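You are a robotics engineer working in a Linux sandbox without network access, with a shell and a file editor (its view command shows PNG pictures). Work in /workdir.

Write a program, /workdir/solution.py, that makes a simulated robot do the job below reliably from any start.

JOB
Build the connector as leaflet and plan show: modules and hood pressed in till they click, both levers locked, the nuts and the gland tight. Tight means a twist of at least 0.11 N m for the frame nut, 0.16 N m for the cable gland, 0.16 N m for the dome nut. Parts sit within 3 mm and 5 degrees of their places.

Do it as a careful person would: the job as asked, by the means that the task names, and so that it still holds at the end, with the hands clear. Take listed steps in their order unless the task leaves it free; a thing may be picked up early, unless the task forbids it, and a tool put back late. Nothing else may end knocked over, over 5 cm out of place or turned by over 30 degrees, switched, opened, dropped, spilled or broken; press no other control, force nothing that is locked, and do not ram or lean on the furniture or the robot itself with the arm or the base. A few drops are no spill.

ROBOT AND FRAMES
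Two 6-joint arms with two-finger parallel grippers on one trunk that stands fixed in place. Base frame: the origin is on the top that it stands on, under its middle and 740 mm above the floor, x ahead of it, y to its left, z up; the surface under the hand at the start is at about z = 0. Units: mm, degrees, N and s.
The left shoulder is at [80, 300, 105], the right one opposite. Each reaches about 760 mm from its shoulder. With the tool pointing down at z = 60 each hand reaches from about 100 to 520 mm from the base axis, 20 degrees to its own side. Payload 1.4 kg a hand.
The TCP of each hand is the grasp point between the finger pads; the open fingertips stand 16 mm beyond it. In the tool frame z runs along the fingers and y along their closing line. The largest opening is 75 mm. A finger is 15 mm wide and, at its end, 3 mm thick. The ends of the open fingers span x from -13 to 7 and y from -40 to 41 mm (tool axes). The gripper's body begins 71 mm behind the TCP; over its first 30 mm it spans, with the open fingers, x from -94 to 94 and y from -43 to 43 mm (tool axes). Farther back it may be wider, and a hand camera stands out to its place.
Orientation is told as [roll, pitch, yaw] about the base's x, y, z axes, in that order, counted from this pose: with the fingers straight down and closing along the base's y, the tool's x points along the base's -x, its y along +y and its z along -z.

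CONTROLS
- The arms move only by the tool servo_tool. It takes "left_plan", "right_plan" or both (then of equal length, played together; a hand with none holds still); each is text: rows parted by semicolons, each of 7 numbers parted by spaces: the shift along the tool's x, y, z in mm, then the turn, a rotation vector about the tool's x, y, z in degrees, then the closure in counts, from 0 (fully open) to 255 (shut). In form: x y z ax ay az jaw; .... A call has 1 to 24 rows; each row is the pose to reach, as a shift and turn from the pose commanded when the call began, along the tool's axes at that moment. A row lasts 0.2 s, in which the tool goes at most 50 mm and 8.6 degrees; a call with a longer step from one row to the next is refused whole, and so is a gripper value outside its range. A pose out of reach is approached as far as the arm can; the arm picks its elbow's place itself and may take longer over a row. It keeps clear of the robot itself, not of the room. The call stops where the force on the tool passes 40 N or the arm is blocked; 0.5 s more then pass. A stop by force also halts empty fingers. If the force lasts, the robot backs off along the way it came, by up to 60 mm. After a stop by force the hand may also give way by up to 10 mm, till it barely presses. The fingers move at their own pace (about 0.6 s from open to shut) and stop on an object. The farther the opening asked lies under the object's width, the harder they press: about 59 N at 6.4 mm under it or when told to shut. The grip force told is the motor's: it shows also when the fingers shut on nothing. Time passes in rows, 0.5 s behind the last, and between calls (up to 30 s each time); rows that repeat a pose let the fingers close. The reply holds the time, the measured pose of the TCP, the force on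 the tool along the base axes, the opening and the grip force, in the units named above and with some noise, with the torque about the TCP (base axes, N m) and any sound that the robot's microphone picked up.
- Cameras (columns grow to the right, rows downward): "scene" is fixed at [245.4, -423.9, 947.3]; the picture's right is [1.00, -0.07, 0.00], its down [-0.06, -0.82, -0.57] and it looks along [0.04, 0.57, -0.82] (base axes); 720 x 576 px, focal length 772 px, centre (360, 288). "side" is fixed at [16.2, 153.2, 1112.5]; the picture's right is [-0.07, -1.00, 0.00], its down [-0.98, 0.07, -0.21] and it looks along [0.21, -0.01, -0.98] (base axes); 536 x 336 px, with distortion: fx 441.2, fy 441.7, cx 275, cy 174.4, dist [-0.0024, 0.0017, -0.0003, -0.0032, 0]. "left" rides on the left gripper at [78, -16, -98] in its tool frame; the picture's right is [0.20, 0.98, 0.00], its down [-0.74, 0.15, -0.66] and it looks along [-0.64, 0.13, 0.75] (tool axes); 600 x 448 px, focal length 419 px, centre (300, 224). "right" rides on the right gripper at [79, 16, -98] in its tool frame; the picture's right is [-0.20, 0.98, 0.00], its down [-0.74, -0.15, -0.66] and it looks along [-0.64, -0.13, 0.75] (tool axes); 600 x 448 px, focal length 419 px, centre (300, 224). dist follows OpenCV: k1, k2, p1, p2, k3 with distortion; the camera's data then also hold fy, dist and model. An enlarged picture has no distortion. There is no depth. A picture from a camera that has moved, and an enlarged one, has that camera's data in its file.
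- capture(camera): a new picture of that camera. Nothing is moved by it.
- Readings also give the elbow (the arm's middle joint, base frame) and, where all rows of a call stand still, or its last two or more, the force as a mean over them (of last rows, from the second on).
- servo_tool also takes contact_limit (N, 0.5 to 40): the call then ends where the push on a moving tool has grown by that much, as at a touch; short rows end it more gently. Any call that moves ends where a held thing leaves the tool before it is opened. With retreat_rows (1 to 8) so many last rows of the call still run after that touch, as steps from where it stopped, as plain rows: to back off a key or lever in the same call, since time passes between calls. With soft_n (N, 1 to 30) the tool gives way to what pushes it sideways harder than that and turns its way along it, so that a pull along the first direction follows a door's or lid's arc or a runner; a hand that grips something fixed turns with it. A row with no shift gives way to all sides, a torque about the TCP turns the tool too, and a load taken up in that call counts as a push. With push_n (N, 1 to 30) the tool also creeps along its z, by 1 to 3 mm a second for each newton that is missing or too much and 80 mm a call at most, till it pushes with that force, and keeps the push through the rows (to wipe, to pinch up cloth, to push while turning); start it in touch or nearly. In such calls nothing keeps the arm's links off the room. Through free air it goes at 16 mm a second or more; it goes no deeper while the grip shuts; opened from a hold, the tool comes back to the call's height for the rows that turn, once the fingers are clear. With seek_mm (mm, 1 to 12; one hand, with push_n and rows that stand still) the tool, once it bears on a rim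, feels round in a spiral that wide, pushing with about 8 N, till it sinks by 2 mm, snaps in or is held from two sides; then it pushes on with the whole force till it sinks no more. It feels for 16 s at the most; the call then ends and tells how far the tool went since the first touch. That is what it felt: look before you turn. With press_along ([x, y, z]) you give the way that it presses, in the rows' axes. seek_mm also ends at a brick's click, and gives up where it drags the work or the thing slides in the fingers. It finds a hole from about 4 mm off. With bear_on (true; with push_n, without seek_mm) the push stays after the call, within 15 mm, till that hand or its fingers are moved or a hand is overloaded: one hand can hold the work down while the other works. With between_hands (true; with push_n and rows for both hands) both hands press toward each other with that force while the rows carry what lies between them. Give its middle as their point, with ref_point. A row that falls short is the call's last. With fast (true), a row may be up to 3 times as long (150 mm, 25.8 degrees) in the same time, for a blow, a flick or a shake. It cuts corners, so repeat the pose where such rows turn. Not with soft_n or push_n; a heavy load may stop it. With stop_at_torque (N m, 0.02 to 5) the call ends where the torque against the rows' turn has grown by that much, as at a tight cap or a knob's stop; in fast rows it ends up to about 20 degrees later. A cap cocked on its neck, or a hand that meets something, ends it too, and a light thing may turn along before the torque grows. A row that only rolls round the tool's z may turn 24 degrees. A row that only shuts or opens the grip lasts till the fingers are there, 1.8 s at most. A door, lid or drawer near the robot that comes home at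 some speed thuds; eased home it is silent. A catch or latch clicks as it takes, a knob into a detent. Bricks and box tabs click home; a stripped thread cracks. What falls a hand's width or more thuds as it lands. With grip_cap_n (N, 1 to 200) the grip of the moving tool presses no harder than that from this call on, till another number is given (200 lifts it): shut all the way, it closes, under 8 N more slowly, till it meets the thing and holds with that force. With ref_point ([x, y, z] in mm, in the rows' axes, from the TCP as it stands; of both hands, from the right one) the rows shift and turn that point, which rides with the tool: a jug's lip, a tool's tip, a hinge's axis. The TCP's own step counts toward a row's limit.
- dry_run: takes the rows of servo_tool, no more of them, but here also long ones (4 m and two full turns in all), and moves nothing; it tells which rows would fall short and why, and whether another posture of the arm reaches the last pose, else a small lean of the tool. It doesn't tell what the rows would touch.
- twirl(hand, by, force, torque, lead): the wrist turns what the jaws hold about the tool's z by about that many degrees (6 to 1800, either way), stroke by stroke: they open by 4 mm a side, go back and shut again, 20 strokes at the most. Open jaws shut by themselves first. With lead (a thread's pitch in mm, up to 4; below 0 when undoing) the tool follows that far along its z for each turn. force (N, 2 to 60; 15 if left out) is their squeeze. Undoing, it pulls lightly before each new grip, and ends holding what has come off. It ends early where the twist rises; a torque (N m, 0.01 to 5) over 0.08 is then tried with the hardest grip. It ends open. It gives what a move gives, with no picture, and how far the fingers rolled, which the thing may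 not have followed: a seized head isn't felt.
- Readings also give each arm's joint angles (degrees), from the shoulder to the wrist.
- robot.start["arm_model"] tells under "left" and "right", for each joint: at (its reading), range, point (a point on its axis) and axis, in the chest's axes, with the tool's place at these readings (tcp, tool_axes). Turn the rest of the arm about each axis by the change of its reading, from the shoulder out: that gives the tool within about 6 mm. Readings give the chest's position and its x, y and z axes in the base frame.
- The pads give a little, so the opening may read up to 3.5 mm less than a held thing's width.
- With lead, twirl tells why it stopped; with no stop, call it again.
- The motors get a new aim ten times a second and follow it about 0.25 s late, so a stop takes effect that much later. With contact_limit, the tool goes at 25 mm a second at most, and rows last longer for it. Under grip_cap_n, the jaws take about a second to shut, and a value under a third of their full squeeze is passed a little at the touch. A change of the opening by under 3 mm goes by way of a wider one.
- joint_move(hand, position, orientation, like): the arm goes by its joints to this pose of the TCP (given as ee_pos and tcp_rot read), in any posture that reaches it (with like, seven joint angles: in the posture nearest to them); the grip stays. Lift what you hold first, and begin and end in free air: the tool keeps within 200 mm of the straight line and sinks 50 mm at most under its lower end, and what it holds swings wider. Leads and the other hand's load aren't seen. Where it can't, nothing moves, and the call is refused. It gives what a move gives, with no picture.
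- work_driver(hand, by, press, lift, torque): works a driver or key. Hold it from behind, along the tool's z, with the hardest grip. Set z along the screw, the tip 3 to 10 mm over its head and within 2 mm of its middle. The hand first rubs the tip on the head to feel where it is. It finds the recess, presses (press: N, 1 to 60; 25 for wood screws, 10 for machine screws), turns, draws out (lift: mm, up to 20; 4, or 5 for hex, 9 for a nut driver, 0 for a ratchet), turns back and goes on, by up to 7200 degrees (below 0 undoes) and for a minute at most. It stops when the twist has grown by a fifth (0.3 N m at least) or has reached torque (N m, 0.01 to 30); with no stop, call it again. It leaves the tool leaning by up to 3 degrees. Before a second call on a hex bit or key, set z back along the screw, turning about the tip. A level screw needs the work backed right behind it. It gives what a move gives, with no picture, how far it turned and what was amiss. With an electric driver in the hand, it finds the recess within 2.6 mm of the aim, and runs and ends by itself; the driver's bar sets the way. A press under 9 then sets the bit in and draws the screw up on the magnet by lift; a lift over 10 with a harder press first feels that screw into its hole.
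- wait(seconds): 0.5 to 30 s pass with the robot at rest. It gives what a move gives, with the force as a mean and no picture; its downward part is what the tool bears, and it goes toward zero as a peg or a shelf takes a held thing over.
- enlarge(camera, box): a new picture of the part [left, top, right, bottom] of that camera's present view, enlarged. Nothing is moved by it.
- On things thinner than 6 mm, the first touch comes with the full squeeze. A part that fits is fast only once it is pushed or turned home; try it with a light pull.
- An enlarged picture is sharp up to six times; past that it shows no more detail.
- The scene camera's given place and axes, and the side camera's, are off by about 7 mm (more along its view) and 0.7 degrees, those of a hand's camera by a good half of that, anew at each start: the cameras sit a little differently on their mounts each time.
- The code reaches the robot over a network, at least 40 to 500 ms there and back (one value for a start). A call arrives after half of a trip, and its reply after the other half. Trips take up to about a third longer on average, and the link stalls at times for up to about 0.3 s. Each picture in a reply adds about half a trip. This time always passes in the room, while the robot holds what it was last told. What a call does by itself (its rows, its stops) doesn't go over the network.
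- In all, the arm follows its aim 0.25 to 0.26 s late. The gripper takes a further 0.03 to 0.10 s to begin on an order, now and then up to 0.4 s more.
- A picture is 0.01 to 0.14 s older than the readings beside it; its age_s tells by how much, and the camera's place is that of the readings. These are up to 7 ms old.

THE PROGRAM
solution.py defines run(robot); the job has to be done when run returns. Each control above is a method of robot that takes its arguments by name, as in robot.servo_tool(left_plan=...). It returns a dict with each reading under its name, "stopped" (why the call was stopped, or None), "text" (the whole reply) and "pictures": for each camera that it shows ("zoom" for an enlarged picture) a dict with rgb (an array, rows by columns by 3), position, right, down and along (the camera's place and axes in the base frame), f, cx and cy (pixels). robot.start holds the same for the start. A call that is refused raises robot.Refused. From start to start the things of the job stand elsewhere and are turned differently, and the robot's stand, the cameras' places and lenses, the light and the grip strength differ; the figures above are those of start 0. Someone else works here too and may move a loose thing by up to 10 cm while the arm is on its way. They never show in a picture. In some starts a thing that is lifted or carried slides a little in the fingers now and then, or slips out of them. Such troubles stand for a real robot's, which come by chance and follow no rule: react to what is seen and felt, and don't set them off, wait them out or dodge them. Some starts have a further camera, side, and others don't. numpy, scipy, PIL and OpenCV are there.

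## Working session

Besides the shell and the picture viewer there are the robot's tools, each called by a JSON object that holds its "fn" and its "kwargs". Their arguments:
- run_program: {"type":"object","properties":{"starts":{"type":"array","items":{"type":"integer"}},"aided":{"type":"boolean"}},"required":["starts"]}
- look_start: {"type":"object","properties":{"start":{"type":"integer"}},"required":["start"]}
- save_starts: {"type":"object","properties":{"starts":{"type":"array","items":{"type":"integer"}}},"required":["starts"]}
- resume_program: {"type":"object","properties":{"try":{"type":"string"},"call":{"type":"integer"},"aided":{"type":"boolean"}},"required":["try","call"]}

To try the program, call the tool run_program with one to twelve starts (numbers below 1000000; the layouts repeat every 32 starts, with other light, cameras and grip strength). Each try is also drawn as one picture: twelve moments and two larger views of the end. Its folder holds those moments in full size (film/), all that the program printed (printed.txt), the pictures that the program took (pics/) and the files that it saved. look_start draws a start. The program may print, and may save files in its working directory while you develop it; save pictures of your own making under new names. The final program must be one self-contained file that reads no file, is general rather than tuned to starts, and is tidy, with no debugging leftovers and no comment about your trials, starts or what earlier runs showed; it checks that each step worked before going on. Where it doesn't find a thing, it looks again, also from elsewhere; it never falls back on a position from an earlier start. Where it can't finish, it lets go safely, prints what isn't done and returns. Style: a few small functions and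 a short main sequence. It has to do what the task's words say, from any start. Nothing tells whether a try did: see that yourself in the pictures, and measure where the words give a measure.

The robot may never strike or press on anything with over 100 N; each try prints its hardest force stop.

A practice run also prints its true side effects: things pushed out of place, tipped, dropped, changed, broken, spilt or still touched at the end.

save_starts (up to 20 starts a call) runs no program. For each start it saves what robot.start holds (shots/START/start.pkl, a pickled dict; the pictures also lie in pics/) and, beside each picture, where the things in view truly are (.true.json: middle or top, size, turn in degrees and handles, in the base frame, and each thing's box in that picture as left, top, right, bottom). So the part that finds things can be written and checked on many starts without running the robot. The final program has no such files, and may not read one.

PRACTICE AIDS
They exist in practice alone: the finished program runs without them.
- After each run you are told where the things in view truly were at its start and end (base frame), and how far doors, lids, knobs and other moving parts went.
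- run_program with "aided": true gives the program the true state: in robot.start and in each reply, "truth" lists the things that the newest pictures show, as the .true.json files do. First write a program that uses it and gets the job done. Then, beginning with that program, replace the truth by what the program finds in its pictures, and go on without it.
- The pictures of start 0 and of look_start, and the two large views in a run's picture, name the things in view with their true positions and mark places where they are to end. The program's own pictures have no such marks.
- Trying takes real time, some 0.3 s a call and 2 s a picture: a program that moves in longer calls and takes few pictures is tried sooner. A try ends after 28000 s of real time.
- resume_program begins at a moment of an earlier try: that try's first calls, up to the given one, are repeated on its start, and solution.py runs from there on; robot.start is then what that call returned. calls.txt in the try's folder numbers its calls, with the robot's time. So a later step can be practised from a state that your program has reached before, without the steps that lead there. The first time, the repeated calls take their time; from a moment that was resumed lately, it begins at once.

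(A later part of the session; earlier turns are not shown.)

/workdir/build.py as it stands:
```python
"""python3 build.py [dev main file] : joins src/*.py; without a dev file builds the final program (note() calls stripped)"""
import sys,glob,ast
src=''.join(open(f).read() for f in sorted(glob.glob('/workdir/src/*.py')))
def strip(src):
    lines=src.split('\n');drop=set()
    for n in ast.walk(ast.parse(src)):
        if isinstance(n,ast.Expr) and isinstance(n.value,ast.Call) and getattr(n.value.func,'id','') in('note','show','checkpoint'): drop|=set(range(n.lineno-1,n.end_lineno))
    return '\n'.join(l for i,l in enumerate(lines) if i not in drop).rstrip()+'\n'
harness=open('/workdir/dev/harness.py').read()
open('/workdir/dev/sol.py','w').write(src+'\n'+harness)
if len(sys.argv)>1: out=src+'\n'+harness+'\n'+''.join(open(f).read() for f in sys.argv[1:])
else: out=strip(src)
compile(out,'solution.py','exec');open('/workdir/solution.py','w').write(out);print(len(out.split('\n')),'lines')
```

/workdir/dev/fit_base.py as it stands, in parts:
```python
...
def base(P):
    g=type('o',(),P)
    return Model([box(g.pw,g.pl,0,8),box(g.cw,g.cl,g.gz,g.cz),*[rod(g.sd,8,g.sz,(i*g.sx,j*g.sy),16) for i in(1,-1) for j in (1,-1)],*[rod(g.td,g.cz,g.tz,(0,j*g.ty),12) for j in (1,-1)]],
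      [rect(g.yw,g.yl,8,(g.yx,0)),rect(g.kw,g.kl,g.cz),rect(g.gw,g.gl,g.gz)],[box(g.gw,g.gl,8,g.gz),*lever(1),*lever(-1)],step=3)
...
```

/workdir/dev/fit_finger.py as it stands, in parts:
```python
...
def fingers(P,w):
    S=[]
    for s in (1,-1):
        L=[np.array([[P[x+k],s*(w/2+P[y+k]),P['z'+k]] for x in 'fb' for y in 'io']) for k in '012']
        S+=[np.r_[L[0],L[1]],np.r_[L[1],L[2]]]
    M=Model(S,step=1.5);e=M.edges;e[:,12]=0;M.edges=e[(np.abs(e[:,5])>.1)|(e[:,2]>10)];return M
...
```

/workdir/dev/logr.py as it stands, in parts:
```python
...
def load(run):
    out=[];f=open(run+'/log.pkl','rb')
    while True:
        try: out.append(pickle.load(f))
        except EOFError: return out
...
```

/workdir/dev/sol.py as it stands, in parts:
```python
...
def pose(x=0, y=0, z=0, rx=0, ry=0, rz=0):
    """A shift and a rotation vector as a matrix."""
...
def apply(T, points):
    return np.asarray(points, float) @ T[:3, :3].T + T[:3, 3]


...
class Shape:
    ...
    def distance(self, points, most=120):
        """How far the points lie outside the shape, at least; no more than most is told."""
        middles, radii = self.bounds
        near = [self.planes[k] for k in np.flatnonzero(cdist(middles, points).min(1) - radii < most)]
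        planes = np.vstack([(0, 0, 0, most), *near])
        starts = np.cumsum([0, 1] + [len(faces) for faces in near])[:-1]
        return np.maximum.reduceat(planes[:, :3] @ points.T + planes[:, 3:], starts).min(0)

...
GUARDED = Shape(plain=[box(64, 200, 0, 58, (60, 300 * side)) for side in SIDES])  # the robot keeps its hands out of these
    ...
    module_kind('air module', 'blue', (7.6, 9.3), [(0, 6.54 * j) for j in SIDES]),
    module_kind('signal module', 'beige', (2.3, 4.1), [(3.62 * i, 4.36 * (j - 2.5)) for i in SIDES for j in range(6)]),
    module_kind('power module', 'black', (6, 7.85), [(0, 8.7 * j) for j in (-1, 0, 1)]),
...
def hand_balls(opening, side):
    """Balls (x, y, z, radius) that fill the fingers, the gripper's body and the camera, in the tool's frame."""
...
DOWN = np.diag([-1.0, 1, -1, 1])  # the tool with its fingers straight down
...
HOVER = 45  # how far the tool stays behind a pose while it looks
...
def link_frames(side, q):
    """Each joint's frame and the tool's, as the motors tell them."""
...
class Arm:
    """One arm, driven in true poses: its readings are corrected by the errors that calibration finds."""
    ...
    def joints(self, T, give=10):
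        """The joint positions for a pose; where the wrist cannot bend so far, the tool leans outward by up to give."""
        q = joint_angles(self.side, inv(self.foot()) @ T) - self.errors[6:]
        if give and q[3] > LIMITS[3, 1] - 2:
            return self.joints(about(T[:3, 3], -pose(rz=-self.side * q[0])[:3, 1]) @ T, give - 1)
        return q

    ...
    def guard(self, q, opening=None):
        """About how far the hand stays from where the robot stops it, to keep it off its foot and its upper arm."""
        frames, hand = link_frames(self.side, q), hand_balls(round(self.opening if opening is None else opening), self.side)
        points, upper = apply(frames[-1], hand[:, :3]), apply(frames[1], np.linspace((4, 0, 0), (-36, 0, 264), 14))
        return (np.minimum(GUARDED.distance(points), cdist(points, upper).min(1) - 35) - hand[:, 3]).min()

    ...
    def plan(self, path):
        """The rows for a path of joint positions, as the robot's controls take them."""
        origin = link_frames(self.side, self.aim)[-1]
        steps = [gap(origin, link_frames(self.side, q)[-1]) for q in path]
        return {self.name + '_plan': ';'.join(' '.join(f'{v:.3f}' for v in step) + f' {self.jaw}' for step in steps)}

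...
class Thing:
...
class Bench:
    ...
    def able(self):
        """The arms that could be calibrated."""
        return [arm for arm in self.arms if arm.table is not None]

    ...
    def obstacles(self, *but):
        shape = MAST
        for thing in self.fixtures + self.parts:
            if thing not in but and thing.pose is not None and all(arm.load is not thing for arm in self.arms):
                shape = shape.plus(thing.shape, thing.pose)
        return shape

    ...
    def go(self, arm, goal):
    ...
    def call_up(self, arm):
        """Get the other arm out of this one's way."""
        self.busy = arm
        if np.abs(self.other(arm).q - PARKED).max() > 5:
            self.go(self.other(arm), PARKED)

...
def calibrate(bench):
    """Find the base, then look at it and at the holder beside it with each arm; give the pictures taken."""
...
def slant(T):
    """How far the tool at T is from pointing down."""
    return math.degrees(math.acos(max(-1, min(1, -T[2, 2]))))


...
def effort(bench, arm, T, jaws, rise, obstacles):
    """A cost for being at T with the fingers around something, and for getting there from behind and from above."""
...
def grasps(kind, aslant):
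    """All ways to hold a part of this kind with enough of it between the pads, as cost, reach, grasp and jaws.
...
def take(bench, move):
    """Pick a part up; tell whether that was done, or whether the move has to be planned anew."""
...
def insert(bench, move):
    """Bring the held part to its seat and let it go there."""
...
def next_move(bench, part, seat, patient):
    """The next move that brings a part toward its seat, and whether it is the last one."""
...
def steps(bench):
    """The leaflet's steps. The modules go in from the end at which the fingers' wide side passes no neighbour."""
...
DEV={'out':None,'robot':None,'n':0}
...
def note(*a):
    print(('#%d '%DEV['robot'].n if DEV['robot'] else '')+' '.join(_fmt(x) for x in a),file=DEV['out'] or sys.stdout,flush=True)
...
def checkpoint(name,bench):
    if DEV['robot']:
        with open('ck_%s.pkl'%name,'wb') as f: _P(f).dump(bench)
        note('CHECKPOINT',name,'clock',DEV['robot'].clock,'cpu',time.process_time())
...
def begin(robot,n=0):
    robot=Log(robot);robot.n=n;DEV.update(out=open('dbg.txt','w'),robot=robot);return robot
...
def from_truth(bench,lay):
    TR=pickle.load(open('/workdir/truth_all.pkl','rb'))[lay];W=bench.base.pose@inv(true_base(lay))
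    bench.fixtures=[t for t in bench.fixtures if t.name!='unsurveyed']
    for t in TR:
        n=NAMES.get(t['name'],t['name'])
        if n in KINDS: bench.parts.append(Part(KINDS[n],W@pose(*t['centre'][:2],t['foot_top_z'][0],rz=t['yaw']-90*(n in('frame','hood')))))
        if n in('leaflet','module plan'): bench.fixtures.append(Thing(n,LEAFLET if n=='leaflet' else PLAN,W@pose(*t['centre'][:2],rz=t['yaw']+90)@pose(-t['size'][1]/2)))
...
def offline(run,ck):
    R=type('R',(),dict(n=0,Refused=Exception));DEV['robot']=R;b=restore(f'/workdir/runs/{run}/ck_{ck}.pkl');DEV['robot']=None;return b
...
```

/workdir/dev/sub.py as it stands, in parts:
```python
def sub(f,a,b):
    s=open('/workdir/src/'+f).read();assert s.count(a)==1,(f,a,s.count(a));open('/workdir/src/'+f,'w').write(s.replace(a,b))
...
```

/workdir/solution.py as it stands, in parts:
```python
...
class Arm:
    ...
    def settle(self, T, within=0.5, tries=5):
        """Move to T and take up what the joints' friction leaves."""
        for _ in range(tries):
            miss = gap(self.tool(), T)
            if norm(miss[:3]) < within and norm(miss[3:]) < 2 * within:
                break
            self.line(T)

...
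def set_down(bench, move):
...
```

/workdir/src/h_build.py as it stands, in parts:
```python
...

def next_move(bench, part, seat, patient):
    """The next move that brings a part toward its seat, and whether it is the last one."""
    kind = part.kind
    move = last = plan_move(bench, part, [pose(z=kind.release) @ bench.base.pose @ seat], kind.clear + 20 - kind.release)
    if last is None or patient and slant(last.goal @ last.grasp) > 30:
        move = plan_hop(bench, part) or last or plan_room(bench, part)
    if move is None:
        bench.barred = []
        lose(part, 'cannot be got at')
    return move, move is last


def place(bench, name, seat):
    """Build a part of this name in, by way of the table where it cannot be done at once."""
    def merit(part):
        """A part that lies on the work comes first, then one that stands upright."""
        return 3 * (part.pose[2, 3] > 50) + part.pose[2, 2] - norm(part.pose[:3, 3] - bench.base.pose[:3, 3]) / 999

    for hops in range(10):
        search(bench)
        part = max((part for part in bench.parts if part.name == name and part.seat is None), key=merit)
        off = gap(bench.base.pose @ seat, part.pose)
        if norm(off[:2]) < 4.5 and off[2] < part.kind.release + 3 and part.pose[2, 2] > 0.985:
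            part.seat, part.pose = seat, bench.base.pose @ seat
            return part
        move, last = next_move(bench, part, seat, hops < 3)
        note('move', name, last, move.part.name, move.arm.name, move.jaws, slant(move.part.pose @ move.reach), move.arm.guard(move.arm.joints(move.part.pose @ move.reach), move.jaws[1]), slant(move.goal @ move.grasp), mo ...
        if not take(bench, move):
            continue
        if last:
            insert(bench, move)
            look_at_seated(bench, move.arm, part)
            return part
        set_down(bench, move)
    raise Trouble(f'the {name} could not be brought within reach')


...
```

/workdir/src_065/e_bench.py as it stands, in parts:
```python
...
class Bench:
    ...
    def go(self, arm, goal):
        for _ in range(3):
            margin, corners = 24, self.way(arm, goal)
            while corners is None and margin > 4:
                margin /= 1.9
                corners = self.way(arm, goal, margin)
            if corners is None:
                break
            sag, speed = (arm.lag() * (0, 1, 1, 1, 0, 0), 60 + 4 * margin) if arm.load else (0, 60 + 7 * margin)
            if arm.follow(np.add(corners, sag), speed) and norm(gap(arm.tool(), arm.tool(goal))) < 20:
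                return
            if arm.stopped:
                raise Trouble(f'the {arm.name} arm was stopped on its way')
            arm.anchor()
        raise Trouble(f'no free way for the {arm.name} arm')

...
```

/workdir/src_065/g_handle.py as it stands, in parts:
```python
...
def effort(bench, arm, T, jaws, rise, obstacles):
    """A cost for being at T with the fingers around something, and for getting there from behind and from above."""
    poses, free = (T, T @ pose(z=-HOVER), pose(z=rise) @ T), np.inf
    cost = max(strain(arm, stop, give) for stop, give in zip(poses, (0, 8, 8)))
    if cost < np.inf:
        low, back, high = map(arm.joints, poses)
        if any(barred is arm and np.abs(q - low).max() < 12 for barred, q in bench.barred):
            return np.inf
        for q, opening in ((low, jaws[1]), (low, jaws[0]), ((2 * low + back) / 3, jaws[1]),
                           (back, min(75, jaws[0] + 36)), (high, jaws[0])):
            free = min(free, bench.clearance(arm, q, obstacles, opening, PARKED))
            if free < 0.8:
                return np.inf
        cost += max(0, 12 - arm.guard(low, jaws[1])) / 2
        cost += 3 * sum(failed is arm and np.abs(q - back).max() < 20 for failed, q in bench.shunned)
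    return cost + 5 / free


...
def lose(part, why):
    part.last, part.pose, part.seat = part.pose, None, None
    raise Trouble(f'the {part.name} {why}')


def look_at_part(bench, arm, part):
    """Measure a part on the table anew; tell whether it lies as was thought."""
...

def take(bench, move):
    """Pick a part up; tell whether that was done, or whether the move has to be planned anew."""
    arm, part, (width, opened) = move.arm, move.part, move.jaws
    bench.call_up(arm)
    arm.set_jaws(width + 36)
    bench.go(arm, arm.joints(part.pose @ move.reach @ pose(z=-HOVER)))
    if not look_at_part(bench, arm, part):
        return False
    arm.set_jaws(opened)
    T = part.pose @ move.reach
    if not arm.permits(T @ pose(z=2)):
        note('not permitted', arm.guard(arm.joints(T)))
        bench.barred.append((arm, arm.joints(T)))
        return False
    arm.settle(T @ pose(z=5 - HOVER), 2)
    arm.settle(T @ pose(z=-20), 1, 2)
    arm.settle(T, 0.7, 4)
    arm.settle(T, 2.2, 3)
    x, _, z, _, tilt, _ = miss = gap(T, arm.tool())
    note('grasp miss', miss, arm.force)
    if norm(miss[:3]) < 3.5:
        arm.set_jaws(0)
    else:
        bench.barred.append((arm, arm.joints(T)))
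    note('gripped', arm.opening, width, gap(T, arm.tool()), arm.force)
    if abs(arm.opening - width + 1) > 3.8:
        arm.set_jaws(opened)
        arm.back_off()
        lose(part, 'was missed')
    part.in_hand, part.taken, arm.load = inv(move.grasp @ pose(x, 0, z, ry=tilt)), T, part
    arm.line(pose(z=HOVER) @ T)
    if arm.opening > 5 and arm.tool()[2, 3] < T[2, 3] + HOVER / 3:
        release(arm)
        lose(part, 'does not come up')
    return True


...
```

```bash
cd /workdir && cat > dev/m_foot.py <<'E'
_drive=Arm.drive
def drive(self,path,**o):
    ok=_drive(self,path,**o)
    if not ok: note('SHORT',self.name,self.q,'goal',np.array(path[-1]),'guard',self.guard(self.q),self.guard(np.array(path[-1])),' | '.join(l for l in self.reply['text'].split('\n') if not l.startswith(('left_','right_','chest','truth')))[:500])
    return ok
Arm.drive=drive
def run(robot):
    robot=begin(robot)
    try:
        bench=Bench(robot);calibrate(bench);from_truth(bench,19)
        for label,f,name,seat in steps(bench)[:3]+steps(bench)[5:7]:
            p=min((p for p in bench.parts if p.name==name and p.seat is None),key=lambda p:norm(p.pose[:3,3]-bench.base.pose[:3,3]))
            bench.fixtures.append(Thing('real',p.shape,p.pose));p.seat=seat;p.pose=bench.base.pose@seat
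        checkpoint('00',bench)
        seat=steps(bench)[7][3];part=min((p for p in bench.parts if p.name=='signal module'),key=lambda p:p.pose[0,3]);data=[]
        for arm in bench.able()[::-1]:
            ob=bench.obstacles(part);bench.call_up(arm)
            c=[(cost+effort(bench,arm,part.pose@s@reach,jaws,HOVER,ob),part.pose@s@reach,jaws) for cost,reach,grasp,jaws in grasps(part.kind,True) for s in part.kind.spins]
            c=sorted([x for x in c if x[0]<np.inf],key=lambda x:x[0])[:70]
            bench.go(arm,arm.joints(pose(260,150,170)@DOWN if arm.side>0 else pose(250,50,170)@DOWN))
            for cost,T,jaws in c:
                for what,U,w in(('hover',T@pose(z=-HOVER),min(75,jaws[0]+36)),('low',T,jaws[1])):
                    keep=arm.jaw;arm.jaw=int(round(255*(1-w/75)));q=arm.joints(U);up=arm.joints(T@pose(z=-HOVER))+(0,-12,-8,0,0,0)
                    try: text=robot.dry_run(**arm.plan([*np.linspace(arm.aim,up,12)[1:],*np.linspace(up,q,13)[1:]]))['text']
                    except robot.Refused as e: text='REFUSED %s'%e
                    arm.jaw=keep;data.append((arm.name,what,cost,jaws,q,up,w,arm.guard(q,w),text));note('dry',*data[-1][:5],data[-1][7],text[:300].replace('\n',' '))
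        pickle.dump(data,open('dry.pkl','wb'))
        for k in range(4):
            try:
                move,last=next_move(bench,part,seat,True)
                note('move',last,move.arm.name,move.jaws,slant(move.part.pose@move.reach),move.arm.guard(move.arm.joints(move.part.pose@move.reach),move.jaws[1]))
                if take(bench,move): print('taken',k);break
            except Trouble as t:
                print(t);note('TROUBLE',t);bench.shunned.append((bench.busy,bench.busy.q))
                if part.pose is None: break
    except Exception: traceback.print_exc(file=sys.stdout)
E
python3 build.py dev/m_foot.py
```

```text
2151 lines
```

{"fn": "run_program", "kwargs": {"starts": [275,211], "aided": true}}

```text
start 275: the program ran to its end; ended at 165 s after 133 calls; force stops 0; side effects: conn module is still touched; picture: runs/066_start275/film.png
truly, at the start (base frame, mm): module frame middle [249.0, 567.0, 11.0], turned -110.0 degrees; sealing bung middle [438.0, 186.0, 20.0], turned 170.0 degrees; frame nut middle [279.0, 677.0, 13.0], turned 45.0 degrees; frame nut middle [132.0, 429.0, 13.0], turned -37.0 degrees; power module middle [76.0, 32.0, 18.0], turned 12.0 degrees; air module middle [432.0, 260.0, 18.0], turned 174.0 degrees; signal module middle [298.0, -141.0, 18.0], turned 49.0 degrees; signal module middle [148.0, 250.0, 18.0], turned 61.0 degrees; air module middle [387.0, -116.0, 18.0], turned -140.0 degrees; power module middle [195.0, 177.0, 18.0], turned 70.0 degrees; connector hood middle [375.0, 522.0, 33.0], turned -82.0 degrees; cable gland middle [434.0, 392.0, 16.0], turned 2.0 degrees; dome nut middle [420.0, 19.0, 11.0], turned -104.0 degrees; left locking lever middle [283.0, 379.0,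 41.0], turned to 35.0 degrees (shut 0.0, open 35.0); right locking lever middle [283.0, 201.0, 41.0], turned to 35.0 degrees (shut 0.0, open 35.0); leaflet middle [590.0, 459.0, 133.0], turned -93.0 degrees
truly, at the end (base frame, mm): module frame middle [249.0, 567.0, 11.0], turned -110.0 degrees; sealing bung middle [438.0, 186.0, 20.0], turned 170.0 degrees; frame nut middle [279.0, 677.0, 13.0], turned 45.0 degrees; frame nut middle [132.0, 429.0, 13.0], turned -37.0 degrees; power module middle [76.0, 32.0, 18.0], turned 12.0 degrees; air module middle [432.0, 260.0, 18.0], turned 174.0 degrees; signal module middle [298.0, -141.0, 18.0], turned 49.0 degrees; signal module middle [147.0, 251.0, 58.0], turned 61.0 degrees; air module middle [387.0, -116.0, 18.0], turned -140.0 degrees; power module middle [195.0, 177.0, 18.0], turned 70.0 degrees; connector hood middle [375.0, 522.0, 33.0], turned -82.0 degrees; cable gland middle [434.0, 392.0, 16.0], turned 2.0 degrees; dome nut middle [420.0, 19.0, 11.0], turned -104.0 degrees; right locking lever middle [283.0, 201.0, 41.0], turned to 35.0 degrees (shut 0.0, open 35.0); left locking lever middle [283.0, 379.0, 41.0], turned to 35.0 degrees (shut 0.0, open 35.0); module holder middle [263.0, 35.0, 9.0], turned -90.0 degrees
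truly, parts that move: left locking lever turns from 0 (shut) to 35 (open) degrees: 35 at the start, 35 to 35 on the way, 35 at the end; right locking lever turns from 0 (shut) to 35 (open) degrees: 35 at the start, 35 to 35 on the way, 35 at the end
taken 1

start 211: the program ran to its end; ended at 169 s after 156 calls; force stops 0; side effects: none; picture: runs/066_start211/film.png
truly, at the start (base frame, mm): module frame middle [249.0, 567.0, 11.0], turned -110.0 degrees; sealing bung middle [438.0, 186.0, 20.0], turned 170.0 degrees; frame nut middle [279.0, 677.0, 13.0], turned 45.0 degrees; frame nut middle [132.0, 429.0, 13.0], turned -37.0 degrees; power module middle [76.0, 32.0, 18.0], turned 12.0 degrees; air module middle [432.0, 260.0, 18.0], turned 174.0 degrees; signal module middle [298.0, -141.0, 18.0], turned 49.0 degrees; signal module middle [148.0, 250.0, 18.0], turned 61.0 degrees; air module middle [387.0, -116.0, 18.0], turned -140.0 degrees; power module middle [195.0, 177.0, 18.0], turned 70.0 degrees; connector hood middle [375.0, 522.0, 33.0], turned -82.0 degrees; cable gland middle [434.0, 392.0, 16.0], turned 2.0 degrees; dome nut middle [420.0, 19.0, 11.0], turned -104.0 degrees; left locking lever middle [283.0, 379.0, 41.0], turned to 35.0 degrees (shut 0.0, open 35.0); right locking lever middle [283.0, 201.0, 41.0], turned to 35.0 degrees (shut 0.0, open 35.0); leaflet middle [590.0, 459.0, 133.0], turned -93.0 degrees
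truly, at the end (base frame, mm): module frame middle [249.0, 567.0, 11.0], turned -110.0 degrees; sealing bung middle [438.0, 186.0, 20.0], turned 170.0 degrees; frame nut middle [279.0, 677.0, 13.0], turned 45.0 degrees; frame nut middle [132.0, 429.0, 13.0], turned -37.0 degrees; power module middle [76.0, 32.0, 18.0], turned 12.0 degrees; air module middle [432.0, 260.0, 18.0], turned 174.0 degrees; signal module middle [298.0, -141.0, 18.0], turned 49.0 degrees; signal module middle [148.0, 250.0, 18.0], turned 61.0 degrees; air module middle [387.0, -116.0, 18.0], turned -140.0 degrees; power module middle [195.0, 177.0, 18.0], turned 70.0 degrees; connector hood middle [375.0, 522.0, 33.0], turned -82.0 degrees; cable gland middle [434.0, 392.0, 16.0], turned 2.0 degrees; dome nut middle [420.0, 19.0, 11.0], turned -104.0 degrees; right locking lever middle [283.0, 201.0, 41.0], turned to 35.0 degrees (shut 0.0, open 35.0); left locking lever middle [283.0, 379.0, 41.0], turned to 35.0 degrees (shut 0.0, open 35.0); module holder middle [263.0, 35.0, 9.0], turned -90.0 degrees
truly, parts that move: left locking lever turns from 0 (shut) to 35 (open) degrees: 35 at the start, 35 to 35 on the way, 35 at the end; right locking lever turns from 0 (shut) to 35 (open) degrees: 35 at the start, 35 to 35 on the way, 35 at the end
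no free way for the left arm
```

```bash
cd /workdir && for s in 275 211; do echo == $s; grep -v " drive \| dry \|sighting\| end " runs/066_start$s/dbg.txt | tail -22 | cut -c1-620; done; grep " dry " runs/066_start275/dbg.txt | cut -c1-330 | sed -n '1,4p'; grep " dry left" runs/066_start275/dbg.txt | cut -c1-330 | head -12; grep -c " dry " runs/066*/dbg.txt
```

```text
== 275
#7 mount left [0.88 0.89 0.89] [4.00 0.27 -1.74 0.20 0.30 0.06]
#15 mount right [0.92 0.84 0.87] [-4.99 5.29 7.65 -0.26 -0.12 -0.20]
#19 base? 0.76 [278.6 299.0 1.11] -1.37
#39 calibrated left 14 [0.00 0.00 0.54 0.20 -0.05 -0.00 0.00 0.12 -0.14 -2.01 -2.10 1.24] [290.3 284.1 0.00]
#58 calibrated right 13 [0.75 -4.60 1.61 -1.16 -1.08 -0.23 -1.41 0.09 0.43 1.14 -1.08 2.43] [289.4 286.5 0.00]
#58 CHECKPOINT 00 clock 103.00 cpu 4.29
#117 move True left (30.6, 40.6) 18.00 -1.44
#120 part signal module 0.60 [0.52 0.25 2.73 0.40 0.31 -0.39]
#122 not permitted -1.67
#122 move False left (30.6, 47.6) 15.40 12.60
#125 part signal module 1.12 [-0.03 1.30 -0.43 0.88 0.06 0.11]
#131 grasp miss [-0.61 -0.15 0.03 0.21 -0.01 -0.39] [-0.10 0.50 0.60]
#132 gripped 32.70 30.60 [-0.76 -0.27 -0.99 0.10 0.05 -0.19] [-0.40 -0.20 1.60]
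== 211
#7 mount left [0.87 0.90 0.89] [-4.91 2.47 -1.55 -0.33 -0.08 0.20]
#15 mount right [0.93 0.90 0.90] [-11.1 -4.48 5.81 -0.13 -0.49 -0.09]
#19 base? 0.72 [280.9 297.6 1.09] -1.82
#39 calibrated left 12 [-0.03 -0.03 -4.69 0.36 -0.31 0.00 -0.00 -0.46 -0.66 -1.37 -1.97 1.35] [290.5 282.7 0.00]
#58 calibrated right 16 [0.83 -4.03 2.31 -0.67 -0.63 -0.26 -1.65 0.47 0.54 1.04 -1.19 2.19] [289.8 284.9 0.00]
#58 CHECKPOINT 00 clock 96.80 cpu 4.39
#130 move True left (30.6, 40.6) 27.00 0.24
#133 part signal module 0.27 [0.49 0.02 1.47 0.50 -0.07 -0.51]
#135 not permitted 2.02
#135 move True left (30.6, 35.6) 9.08 -1.57
#138 SHORT left [64.4 -30.1 135.7 80.6 99.1 -57.0] goal [64.3 -28.9 137.3 79.4 98.8 -57.2] guard 10.57 6.82 clock: 142.7
#141 SHORT left [64.5 -29.6 136.2 79.9 99.1 -57.2] goal [64.3 -28.9 137.3 79.4 98.8 -57.2] guard 10.53 6.82 clock: 145.7
#144 SHORT left [64.3 -29.4 136.2 79.8 99.1 -57.5] goal [64.3 -28.9 137.3 79.4 98.8 -57.2] guard 10.51 6.82 clock: 148.7
#145 TROUBLE no free way for the left arm
#145 move True left (30.6, 35.6) 9.08 -1.57
#148 part signal module 0.87 [1.30 0.98 -0.49 0.18 -0.01 0.55]
#150 not permitted -2.24
#150 move False right (30.6, 47.6) 31.03 15.40
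#154 part signal module 0.81 [-1.02 0.05 -0.06 -0.77 -0.38 -0.50]
#156 not permitted 13.87
#60 dry right hover 6.93 (30.6, 47.6) [80.0 24.6 97.2 8.69 88.5 11.5] 12.04 every row is in reach
#61 dry right low 6.93 (30.6, 47.6) [80.2 33.8 90.4 6.37 88.7 11.6] 12.88 every row is in reach
#62 dry right hover 7.00 (30.6, 47.6) [78.7 31.2 81.5 26.3 85.5 12.3] 16.11 every row is in reach
#63 dry right low 7.00 (30.6, 47.6) [79.2 39.4 76.3 23.3 85.8 12.7] 15.06 every row is in reach
#72 dry left hover 7.10 (30.6, 47.6) [54.4 -13.1 130.5 81.8 93.6 -65.2] 27.11 every row is in reach
#73 dry left low 7.10 (30.6, 47.6) [54.0 -12.8 140.6 71.4 93.7 -65.5] 13.43 every row is in reach
#74 dry left hover 7.64 (30.6, 47.6) [44.3 -17.1 131.0 82.6 88.2 -77.1] 23.75 every row is in reach
#75 dry left low 7.64 (30.6, 47.6) [45.4 -17.0 141.1 72.2 87.9 -76.1] 11.17 every row is in reach
#76 dry left hover 8.04 (30.6, 47.6) [62.6 -7.01 129.5 81.8 98.3 -54.7] 28.95 every row is in reach
#77 dry left low 8.04 (30.6, 47.6) [61.1 -6.72 139.6 71.3 98.8 -56.2] 10.56 every row is in reach
#78 dry left hover 9.11 (30.6, 47.6) [32.9 -18.5 131.0 84.1 82.4 -90.5] 21.13 every row is in reach
#79 dry left low 9.11 (30.6, 47.6) [35.7 -18.8 141.2 73.8 81.7 -87.8] 10.01 every row is in reach
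#80 dry left hover 9.61 (30.6, 40.6) [74.7 -21.1 138.2 77.6 104.6 -44.8] 3.39 every row is in reach
#81 dry left low 9.61 (30.6, 40.6) [70.9 -20.0 147.8 66.1 105.4 -48.7] -1.14 every row is in reach
#82 dry left hover 9.77 (30.6, 47.6) [14.8 -17.0 131.0 82.5 95.7 74.3] 19.02 every row is in reach
#83 dry left low 9.77 (30.6, 47.6) [13.8 -16.9 141.2 72.2 96.0 73.3] 7.56 every row is in reach
runs/066_start211/dbg.txt:68
runs/066_start275/dbg.txt:56
```

```bash
cd /workdir && python3 - <<'E'
import pickle,sys,numpy as np
sys.path.insert(0,'dev')
from sol import *
np.set_printoptions(precision=0,suppress=True,linewidth=200)
for s in (275,211):
    print(s)
    for name,what,cost,jaws,q,up,w,g,text in pickle.load(open(f'runs/066_start{s}/dry.pkl','rb')):
        side=1 if name=='left' else -1
        fr=link_frames(side,q);hand=hand_balls(round(w),side);P=apply(fr[-1],hand[:,:3]);U=apply(fr[1], np.linspace((4, 0, 0), (-36, 0, 264), 14))
        a=GUARDED.distance(P)-hand[:,3];b=cdist(P,U).min(1)-35-hand[:,3]
        if 'every' not in text or g<9: print(name[0],what,'%.1f'%cost,jaws,q,'foot %.1f'%a.min(),hand[a.argmin()],'arm %.1f'%b.min(),hand[b.argmin()],'OK' if 'every' in text else text[:150].replace('\n',' '))
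E
grep -n "" runs/066_start211/dbg.txt | tail -24 | grep drive | cut -c1-250
```

```text
275
r hover 10.2 (30.6, 47.6) [ 81.  21. 110.  -9.  92.  10.] foot 8.9 [ 6. 37. 10.  0.] arm 295.8 [ -44.    0. -145.   38.] OK
r low 10.2 (30.6, 47.6) [ 81.  31. 102. -10.  92.  10.] foot 6.6 [  6.  40. -32.   0.] arm 307.1 [ -44.    0. -145.   38.] OK
l hover 9.6 (30.6, 40.6) [ 75. -21. 138.  78. 105. -45.] foot 19.2 [-16. -38.   3.   0.] arm 3.4 [  6. -70. -66.   0.] OK
l low 9.6 (30.6, 40.6) [ 71. -20. 148.  66. 105. -49.] foot 1.2 [-75. -46. -50.   0.] arm -1.1 [ -4. -58. -66.   0.] OK
l low 9.8 (30.6, 47.6) [ 14. -17. 141.  72.  96.  73.] foot 28.5 [ 6. 27. 16.  0.] arm 7.6 [ -4.  61. -66.   0.] OK
l low 10.3 (30.6, 47.6) [ 24. -19. 141.  74. 102.  85.] foot 26.9 [  6.  40. -32.   0.] arm 7.7 [ -4.  61. -66.   0.] OK
l low 10.6 (30.6, 47.6) [ 34. -18. 141.  76. 108.  98.] foot 24.5 [  6.  40. -32.   0.] arm 8.7 [-14.  61. -66.   0.] OK
l hover 11.4 (30.6, 40.6) [ 75. -21. 137.  79. 105. -44.] foot 18.9 [-16. -38.   3.   0.] arm 5.9 [  6. -64. -56.   0.] OK
l low 11.4 (30.6, 40.6) [ 71. -20. 147.  67. 105. -48.] foot 5.0 [-75. -46. -50.   0.] arm -1.4 [ -4. -58. -66.   0.] OK
l low 11.4 (30.6, 47.6) [ 67.   1. 138.  72. 103. -48.] foot 4.8 [-59. -45. -45.   0.] arm 19.7 [  6. -61. -66.   0.] OK
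l hover 11.7 (30.6, 35.6) [ 75. -21. 137.  79. 105. -44.] foot 18.9 [-16. -38.   3.   0.] arm 5.9 [  6. -64. -56.   0.] OK
l low 11.7 (30.6, 35.6) [ 71. -20. 147.  67. 105. -48.] foot 5.0 [-75. -43. -50.   0.] arm 1.0 [ -4. -55. -66.   0.] OK
l hover 12.3 (30.6, 40.6) [ 75. -21. 137.  79. 104. -44.] foot 21.8 [-16. -38.   3.   0.] arm 7.4 [  6. -64. -56.   0.] OK
l low 12.3 (30.6, 40.6) [ 71. -20. 146.  68. 105. -48.] foot 4.7 [-47. -36. -32.   0.] arm -1.4 [ -4. -58. -66.   0.] OK
l hover 12.7 (30.6, 35.6) [ 75. -21. 137.  79. 104. -44.] foot 21.8 [-16. -38.   3.   0.] arm 7.4 [  6. -64. -56.   0.] OK
l low 12.7 (30.6, 35.6) [ 71. -20. 146.  68. 105. -48.] foot 6.9 [-47. -34. -32.   0.] arm 1.1 [ -4. -55. -66.   0.] OK
l low 13.6 (30.6, 47.6) [ 71.   9. 136.  73. 107. -40.] foot 2.3 [-51. -45. -45.   0.] arm 25.1 [  6. -61. -66.   0.] OK
l low 13.7 (30.6, 40.6) [ 78. -11. 145.  68. 110. -40.] foot -2.1 [-59. -42. -45.   0.] arm 2.0 [  6. -58. -66.   0.] OK
l hover 15.1 (30.6, 35.6) [ 65. -30. 138.  79.  99. -55.] foot 21.9 [-16. -38.   3.   0.] arm 4.4 [-11. -49. -32.   0.] OK
l low 15.1 (30.6, 35.6) [ 63. -29. 148.  67.  99. -58.] foot 8.3 [-47. -34. -32.   0.] arm -2.3 [ -4. -55. -66.   0.] OK
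l low 16.0 (30.6, 47.6) [ 45. -15. 144.  68.  88. -76.] foot 14.8 [-47. -40. -32.   0.] arm 8.9 [-14. -61. -66.   0.] OK
l hover 16.1 (30.6, 35.6) [ 65. -30. 138.  79.  99. -55.] foot 24.8 [-16. -34.   3.   0.] arm 5.2 [-11. -49. -32.   0.] OK
l low 16.1 (30.6, 35.6) [ 63. -29. 147.  68.  99. -58.] foot 8.3 [-47. -34. -32.   0.] arm -2.3 [-14. -55. -66.   0.] OK
l low 16.2 (30.6, 35.6) [ 78. -11. 145.  68. 110. -40.] foot -2.1 [-59. -39. -45.   0.] arm 4.4 [  6. -55. -66.   0.] OK
l low 17.3 (14, 31) [ 42.  -1. 134.  70. 103.  11.] foot 36.8 [  6. -52. -66.   0.] arm 0.0 [  80.  -16. -104.   25.] left hand would fall short: row 23 (row 23: the arm would meet the robot's body; short by 3.0 mm and 1.0 degrees; no clear posture reaches the last po
l low 17.9 (30.6, 47.6) [ 14. -15. 144.  68.  96.  73.] foot 28.5 [ 6. 27. 16.  0.] arm 5.1 [ -4.  61. -66.   0.] OK
l hover 18.2 (30.6, 35.6) [ 65. -29. 141.  76.  99. -55.] foot 16.5 [-22. -40.  -4.   0.] arm -1.8 [ -5. -64. -56.   0.] OK
l low 18.2 (30.6, 35.6) [ 63. -28. 150.  64.  99. -58.] foot 4.7 [-59. -39. -45.   0.] arm -0.2 [ -4. -55. -66.   0.] OK
211
r hover 10.6 (30.6, 47.6) [ 82.  21. 110.  -9.  92.  10.] foot 7.4 [ 6. 36. 16.  0.] arm 295.4 [ -44.    0. -145.   38.] OK
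r low 10.6 (30.6, 47.6) [ 82.  30. 102. -11.  92.  10.] foot 5.7 [  6.  40. -32.   0.] arm 306.8 [ -44.    0. -145.   38.] OK
l low 9.3 (30.6, 47.6) [ 14. -16. 141.  73.  96.  73.] foot 27.9 [ 6. 27. 16.  0.] arm 8.9 [ -4.  61. -66.   0.] OK
l hover 9.9 (30.6, 40.6) [ 74. -21. 138.  78. 104. -46.] foot 19.5 [-16. -38.   3.   0.] arm 5.3 [  6. -70. -66.   0.] OK
l low 9.9 (30.6, 40.6) [ 70. -20. 147.  67. 105. -49.] foot 3.6 [-75. -46. -50.   0.] arm -1.4 [ -4. -58. -66.   0.] OK
l low 10.4 (30.6, 47.6) [ 67.   0. 138.  72. 103. -48.] foot 7.1 [-59. -45. -45.   0.] arm 20.0 [  6. -61. -66.   0.] OK
l low 11.2 (30.6, 40.6) [ 77. -11. 145.  69. 109. -41.] foot 0.2 [-59. -42. -45.   0.] arm 2.1 [  6. -58. -66.   0.] OK
l hover 11.4 (30.6, 40.6) [ 75. -21. 137.  79. 104. -45.] foot 20.9 [-16. -38.   3.   0.] arm 7.5 [  6. -64. -56.   0.] OK
l low 11.4 (30.6, 40.6) [ 71. -20. 147.  68. 105. -49.] foot 5.2 [-47. -36. -32.   0.] arm -1.4 [ -4. -58. -66.   0.] OK
l hover 11.7 (30.6, 35.6) [ 75. -21. 137.  79. 104. -45.] foot 20.9 [-16. -38.   3.   0.] arm 7.5 [  6. -64. -56.   0.] OK
l low 11.7 (30.6, 35.6) [ 71. -20. 147.  68. 105. -49.] foot 7.3 [-47. -34. -32.   0.] arm 1.1 [ -4. -55. -66.   0.] OK
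l low 12.1 (30.6, 40.6) [ 71. -20. 146.  69. 105. -49.] foot 4.8 [-47. -36. -32.   0.] arm -1.1 [ -4. -58. -66.   0.] OK
l low 12.5 (30.6, 35.6) [ 71. -20. 146.  69. 105. -49.] foot 6.9 [-47. -34. -32.   0.] arm 1.4 [ -4. -55. -66.   0.] OK
l low 13.6 (30.6, 40.6) [ 77. -11. 145.  68. 110. -41.] foot -2.4 [-59. -42. -45.   0.] arm 1.6 [  6. -58. -66.   0.] OK
l low 13.7 (30.6, 35.6) [ 77. -11. 145.  69. 109. -41.] foot 0.2 [-59. -39. -45.   0.] arm 4.6 [  6. -55. -66.   0.] OK
l hover 14.5 (30.6, 35.6) [ 65. -29. 138.  79.  99. -56.] foot 23.8 [-16. -38.   3.   0.] arm 5.7 [-11. -49. -32.   0.] OK
l low 14.5 (30.6, 35.6) [ 62. -28. 148.  68.  99. -59.] foot 8.4 [-47. -34. -32.   0.] arm -2.0 [-14. -55. -66.   0.] OK
l low 14.6 (30.6, 47.6) [ 71.   8. 136.  74. 107. -41.] foot 1.1 [-51. -45. -45.   0.] arm 24.8 [  6. -61. -66.   0.] OK
l hover 15.2 (30.6, 35.6) [ 65. -29. 137.  80.  99. -56.] foot 25.6 [-10. -37.  10.   0.] arm 6.7 [-11. -49. -32.   0.] OK
l low 15.2 (30.6, 35.6) [ 62. -29. 147.  69.  99. -58.] foot 10.4 [-47. -34. -32.   0.] arm -1.8 [-14. -55. -66.   0.] OK
l low 16.1 (30.6, 35.6) [ 77. -11. 145.  68. 110. -41.] foot -2.5 [-59. -39. -45.   0.] arm 4.1 [  6. -55. -66.   0.] OK
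l hover 16.8 (30.6, 35.6) [ 65. -29. 141.  76.  99. -56.] foot 16.1 [-22. -40.  -4.   0.] arm -1.7 [ -5. -64. -56.   0.] OK
l low 16.8 (30.6, 35.6) [ 62. -27. 150.  64.  99. -59.] foot 4.0 [-59. -39. -45.   0.] arm 0.4 [ -4. -55. -66.   0.] OK
l low 17.1 (14, 31) [ 42.  -1. 134.  70. 102.  10.] foot 36.6 [  6. -52. -66.   0.] arm 0.6 [  80.  -16. -104.   25.] left hand would fall short: row 23 (row 23: the arm would meet the robot's body; short by 3.0 mm and 1.0 degrees; no clear posture reaches the last po
l hover 17.5 (30.6, 35.6) [ 65. -29. 140.  76.  99. -56.] foot 18.5 [-22. -40.  -4.   0.] arm 0.4 [-14. -59. -50.   0.] OK
l low 17.5 (30.6, 35.6) [ 63. -27. 150.  65.  99. -58.] foot 7.0 [-59. -39. -45.   0.] arm -0.5 [ -4. -55. -66.   0.] OK
l low 17.7 (30.6, 47.6) [ 14. -15. 143.  69.  96.  73.] foot 27.6 [ 6. 27. 16.  0.] arm 5.6 [ -4.  61. -66.   0.] OK
l hover 19.8 (30.6, 40.6) [ 65. -29. 140.  76.  99. -56.] foot 18.5 [-22. -40.  -4.   0.] arm 0.4 [-14. -59. -50.   0.] OK
l low 19.8 (30.6, 40.6) [ 63. -27. 150.  65.  99. -58.] foot 5.9 [-47. -36. -32.   0.] arm -2.9 [ -4. -58. -66.   0.] OK
l hover 20.1 (30.6, 40.6) [ 75. -20. 139.  76. 104. -45.] foot 14.3 [-22. -40.  -4.   0.] arm 1.9 [  6. -70. -66.   0.] OK
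l low 20.1 (30.6, 40.6) [ 71. -19. 148.  65. 105. -49.] foot -2.9 [-59. -42. -45.   0.] arm -0.0 [  6. -58. -66.   0.] OK
l hover 22.6 (30.6, 35.6) [ 75. -20. 139.  76. 104. -45.] foot 14.3 [-22. -40.  -4.   0.] arm 1.9 [  6. -70. -66.   0.] OK
l low 22.6 (30.6, 35.6) [ 71. -19. 148.  65. 105. -49.] foot -3.0 [-59. -39. -45.   0.] arm 2.4 [  6. -55. -66.   0.] OK
147:#136 drive 1 {} [147.0 228.9 87.7] [-0.30 0.80 -0.10] 66.70 {}
148:#137 drive 7 {} [155.7 245.3 96.6] [-0.40 -1.90 2.30] 66.70 {'left hand out of reach, approached as far as the arm can': "row 7 (row 7: the arm would meet the robot's body; short by 5.0 mm and 1.0 degrees)"}
150:#140 drive 1 {} [155.9 244.4 93.9] [1.40 0.10 1.90] 66.80 {'left hand out of reach, approached as far as the arm can': "row 1 (row 1: the arm would meet the robot's body; short by 4.0 mm and 1.0 degrees)"}
152:#143 drive 1 {} [156.3 244.4 93.2] [0.90 -1.40 1.50] 66.80 {'left hand out of reach, approached as far as the arm can': "row 1 (row 1: the arm would meet the robot's body; short by 3.0 mm and 1.0 degrees)"}
156:#146 drive 1 {} [156.5 244.3 93.3] [0.90 -1.10 -0.70] 66.80 {}
157:#147 drive 1 {} [156.4 244.2 92.8] [-0.20 -0.80 1.40] 66.80 {}
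160:#149 drive 1 {} [156.2 244.2 92.4] [0.40 0.60 1.00] 36.30 {}
163:#151 drive 21 {} [408.3 301.3 502.9] [-0.10 -0.80 1.70] 36.30 {}
164:#152 drive 1 {} [409.4 -299.6 500.8] [-1.60 0.20 -3.10] 66.10 {}
165:#153 drive 21 {} [143.3 231.9 90.3] [3.10 7.60 1.90] 66.10 {}
168:#155 drive 1 {} [144.1 231.8 89.3] [0.00 0.20 0.60] 48.10 {}
```

```bash
cd /workdir && python3 - <<'E'
import sys
sys.path.insert(0,'dev')
from sub import *
sub('g_handle.py','''    bench.go(arm, arm.joints(part.pose @ move.reach @ pose(z=-HOVER)))
    if not look_at_part(bench, arm, part):
        return False
''','''    try:
        bench.go(arm, arm.joints(part.pose @ move.reach @ pose(z=-HOVER)))
    except Trouble:
        bench.barred.append((arm, arm.joints(part.pose @ move.reach)))
        raise
    if not look_at_part(bench, arm, part):
        return False
''')
sub('g_handle.py','''def take(bench, move):
    """Pick a part up; tell whether that was done, or whether the move has to be planned anew."""
    arm, part, (width, opened) = move.arm, move.part, move.jaws
''','''def approach(bench, move):
    """Go before a part and look at it; tell whether the move can be made as planned."""
    arm, part, (width, opened) = move.arm, move.part, move.jaws
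''')
sub('g_handle.py','''        bench.barred.append((arm, arm.joints(T)))
        return False
    arm.settle(T @ pose(z=5 - HOVER), 2)
''','''        bench.barred.append((arm, arm.joints(T)))
        return False
    return True


def take(bench, move):
    """Pick up the part before the fingers."""
    arm, part, (width, opened) = move.arm, move.part, move.jaws
    T = part.pose @ move.reach
    arm.settle(T @ pose(z=5 - HOVER), 2)
''')
sub('g_handle.py','''        lose(part, 'does not come up')
    return True
''','''        lose(part, 'does not come up')
''')
sub('h_build.py','''        if not take(bench, move):
            continue
''','''        if not approach(bench, move):
            continue
        take(bench, move)
''')
sub('g_handle.py','''        cost += max(0, 12 - arm.guard(low, jaws[1])) / 2
''','''        cost += np.interp(arm.guard(low, jaws[1]), (-4, 4, 12), (16, 4, 0))
''')
sub('h_build.py','''def next_move(bench, part, seat, patient):''','''def awkward(move):
    """Whether a move takes the hand close to the robot's own body, or ends with the tool leaning far."""
    q = move.arm.joints(move.part.pose @ move.reach)
    return move.arm.guard(q, move.jaws[1]) < 3 or slant(move.goal @ move.grasp) > 30


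def next_move(bench, part, seat, patient):''')
sub('h_build.py',"patient and slant(last.goal @ last.grasp) > 30:","patient and awkward(last):")
sub('e_bench.py',"arm was stopped on its way')","arm was stopped on its way ({arm.stopped})')")
E
python3 build.py && python3 dev/lint.py; grep -n "take(" solution.py dev/m_drop.py; sed -n '/^def approach/,/^def view_of_load/p' solution.py; timeout 400 python3 dev/t_plan.py "[(19,k) for k in range(6)]+[(s,k) for s in (13,18,20,24,29,31,3) for k in (0,1)]"
```

```text
2010 lines
[(42, 'way'), (30, 'calibrate'), (28, 'lift'), (23, 'place'), (23, 'fit'), (23, 'examine')]
solution.py:280:        scores = self.edge_maps.take((bins * self.size[1] + v) * self.size[0] + u).mean(1)
solution.py:1503:def take(bench, move):
solution.py:1772:        take(bench, move)
def approach(bench, move):
    """Go before a part and look at it; tell whether the move can be made as planned."""
    arm, part, (width, opened) = move.arm, move.part, move.jaws
    bench.call_up(arm)
    arm.set_jaws(width + 36)
    try:
        bench.go(arm, arm.joints(part.pose @ move.reach @ pose(z=-HOVER)))
    except Trouble:
        bench.barred.append((arm, arm.joints(part.pose @ move.reach)))
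        raise
    if not look_at_part(bench, arm, part):
        return False
    arm.set_jaws(opened)
    T = part.pose @ move.reach
    if not arm.permits(T @ pose(z=2)):
        bench.barred.append((arm, arm.joints(T)))
        return False
    return True


def take(bench, move):
    """Pick up the part before the fingers."""
    arm, part, (width, opened) = move.arm, move.part, move.jaws
    T = part.pose @ move.reach
    arm.settle(T @ pose(z=5 - HOVER), 2)
    arm.settle(T @ pose(z=-20), 1, 2)
    arm.settle(T, 0.7, 4)
    arm.settle(T, 2.2, 3)
    x, _, z, _, tilt, _ = miss = gap(T, arm.tool())
    if norm(miss[:3]) < 3.5:
        arm.set_jaws(0)
    else:
        bench.barred.append((arm, arm.joints(T)))
    if abs(arm.opening - width + 1) > 3.8:
        arm.set_jaws(opened)
        arm.back_off()
        lose(part, 'was missed')
    part.in_hand, part.taken, arm.load = inv(move.grasp @ pose(x, 0, z, ry=tilt)), T, part
    arm.line(pose(z=HOVER) @ T)
    if arm.opening > 5 and arm.tool()[2, 3] < T[2, 3] + HOVER / 3:
        release(arm)
        lose(part, 'does not come up')


def view_of_load(arm):
19 1 se:l23/18w14[T][g0]>l 11s
19 0 se:l17/9[T][g7]>l 11s
19 3 se:l17/9[T][g-2]>l 10s
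19 2 se:l15/0[T]>l 12s
19 4 se:l15/0[T]>l 11s
19 5 se:l31/27[T][g4]>l 13s
13 0  9s
13 1 pe:l9/9[g8] 9s
18 0  9s
18 1 ft:l36/36[g9]>l9/9 12s
20 0 pe:l9/9w35>l36/54>l9/9 21s
20 1 pe:l18/18>ls>l36/54>l9/9 28s
24 0 se:r9/9w14[g8]>r9/9 ae:r27/27[g6] 13s
24 1  10s
29 0 fe:r[g5] 9s
29 1 fe:l15/0[T]>r9/9 10s
31 0 ae:r18/18[g8] 9s
3 0  13s
31 1 ae:l>l36/54>l9/9 24s
3 1 pe:r18/18>l45/45>r 19s
```

```bash
cd /workdir && cat > dev/t_foot.py <<'E'
import sys;sys.path.insert(0,'/workdir/dev')
from sol import *
DEV['out']=open('/dev/null','w')
for s in (275,211):
    b=offline(f'066_start{s}','00');seat=steps(b)[7][3];part=min((p for p in b.parts if p.name=='signal module'),key=lambda p:p.pose[0,3])
    for k in range(3):
        m,last=next_move(b,part,seat,True);q=m.arm.joints(part.pose@m.reach)
        print(s,last,m.arm.name,m.jaws,round(slant(part.pose@m.reach)),round(m.arm.guard(q,m.jaws[1]),1));b.barred.append((m.arm,q))
E
timeout 200 python3 dev/t_foot.py
```

```text
275 False left (30.6, 47.6) 17 13.4
275 False right (30.6, 47.6) 39 15.1
275 False right (30.6, 47.6) 31 17.4
211 False right (30.6, 47.6) 39 12.5
211 False left (30.6, 47.6) 15 12.4
211 False right (30.6, 47.6) 31 14.8
```

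```bash
cd /workdir && python3 - <<'E'
import sys
sys.path.insert(0,'dev')
from sub import *
sub('h_build.py','''    for hops in range(10):
''','''    hops = 0
    for _ in range(10):
''')
sub('h_build.py','''        set_down(bench, move)
''','''        set_down(bench, move)
        hops += 1
''')
E
python3 build.py && python3 dev/lint.py; diff dev/final_065.py solution.py; cp solution.py dev/final_067.py; cp -r src src_067
```

```text
2012 lines
[(42, 'way'), (30, 'calibrate'), (28, 'lift'), (25, 'place'), (23, 'fit'), (23, 'examine')]
836c836
<                 raise Trouble(f'the {arm.name} arm was stopped on its way')
---
>                 raise Trouble(f'the {arm.name} arm was stopped on its way ({arm.stopped})')
1366c1366
<         cost += max(0, 12 - arm.guard(low, jaws[1])) / 2
---
>         cost += np.interp(arm.guard(low, jaws[1]), (-4, 4, 12), (16, 4, 0))
1483,1484c1483,1484
< def take(bench, move):
<     """Pick a part up; tell whether that was done, or whether the move has to be planned anew."""
---
> def approach(bench, move):
>     """Go before a part and look at it; tell whether the move can be made as planned."""
1488c1488,1492
<     bench.go(arm, arm.joints(part.pose @ move.reach @ pose(z=-HOVER)))
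---
>     try:
>         bench.go(arm, arm.joints(part.pose @ move.reach @ pose(z=-HOVER)))
>     except Trouble:
>         bench.barred.append((arm, arm.joints(part.pose @ move.reach)))
>         raise
1495a1500,1506
>     return True
> 
> 
> def take(bench, move):
>     """Pick up the part before the fingers."""
>     arm, part, (width, opened) = move.arm, move.part, move.jaws
>     T = part.pose @ move.reach
1514d1524
<     return True
1727a1738,1743
> def awkward(move):
>     """Whether a move takes the hand close to the robot's own body, or ends with the tool leaning far."""
>     q = move.arm.joints(move.part.pose @ move.reach)
>     return move.arm.guard(q, move.jaws[1]) < 3 or slant(move.goal @ move.grasp) > 30
> 
> 
1732c1748
<     if last is None or patient and slant(last.goal @ last.grasp) > 30:
---
>     if last is None or patient and awkward(last):
1746c1762,1763
<     for hops in range(10):
---
>     hops = 0
>     for _ in range(10):
1754c1771
<         if not take(bench, move):
---
>         if not approach(bench, move):
1755a1773
>         take(bench, move)
1760a1779
>         hops += 1
```

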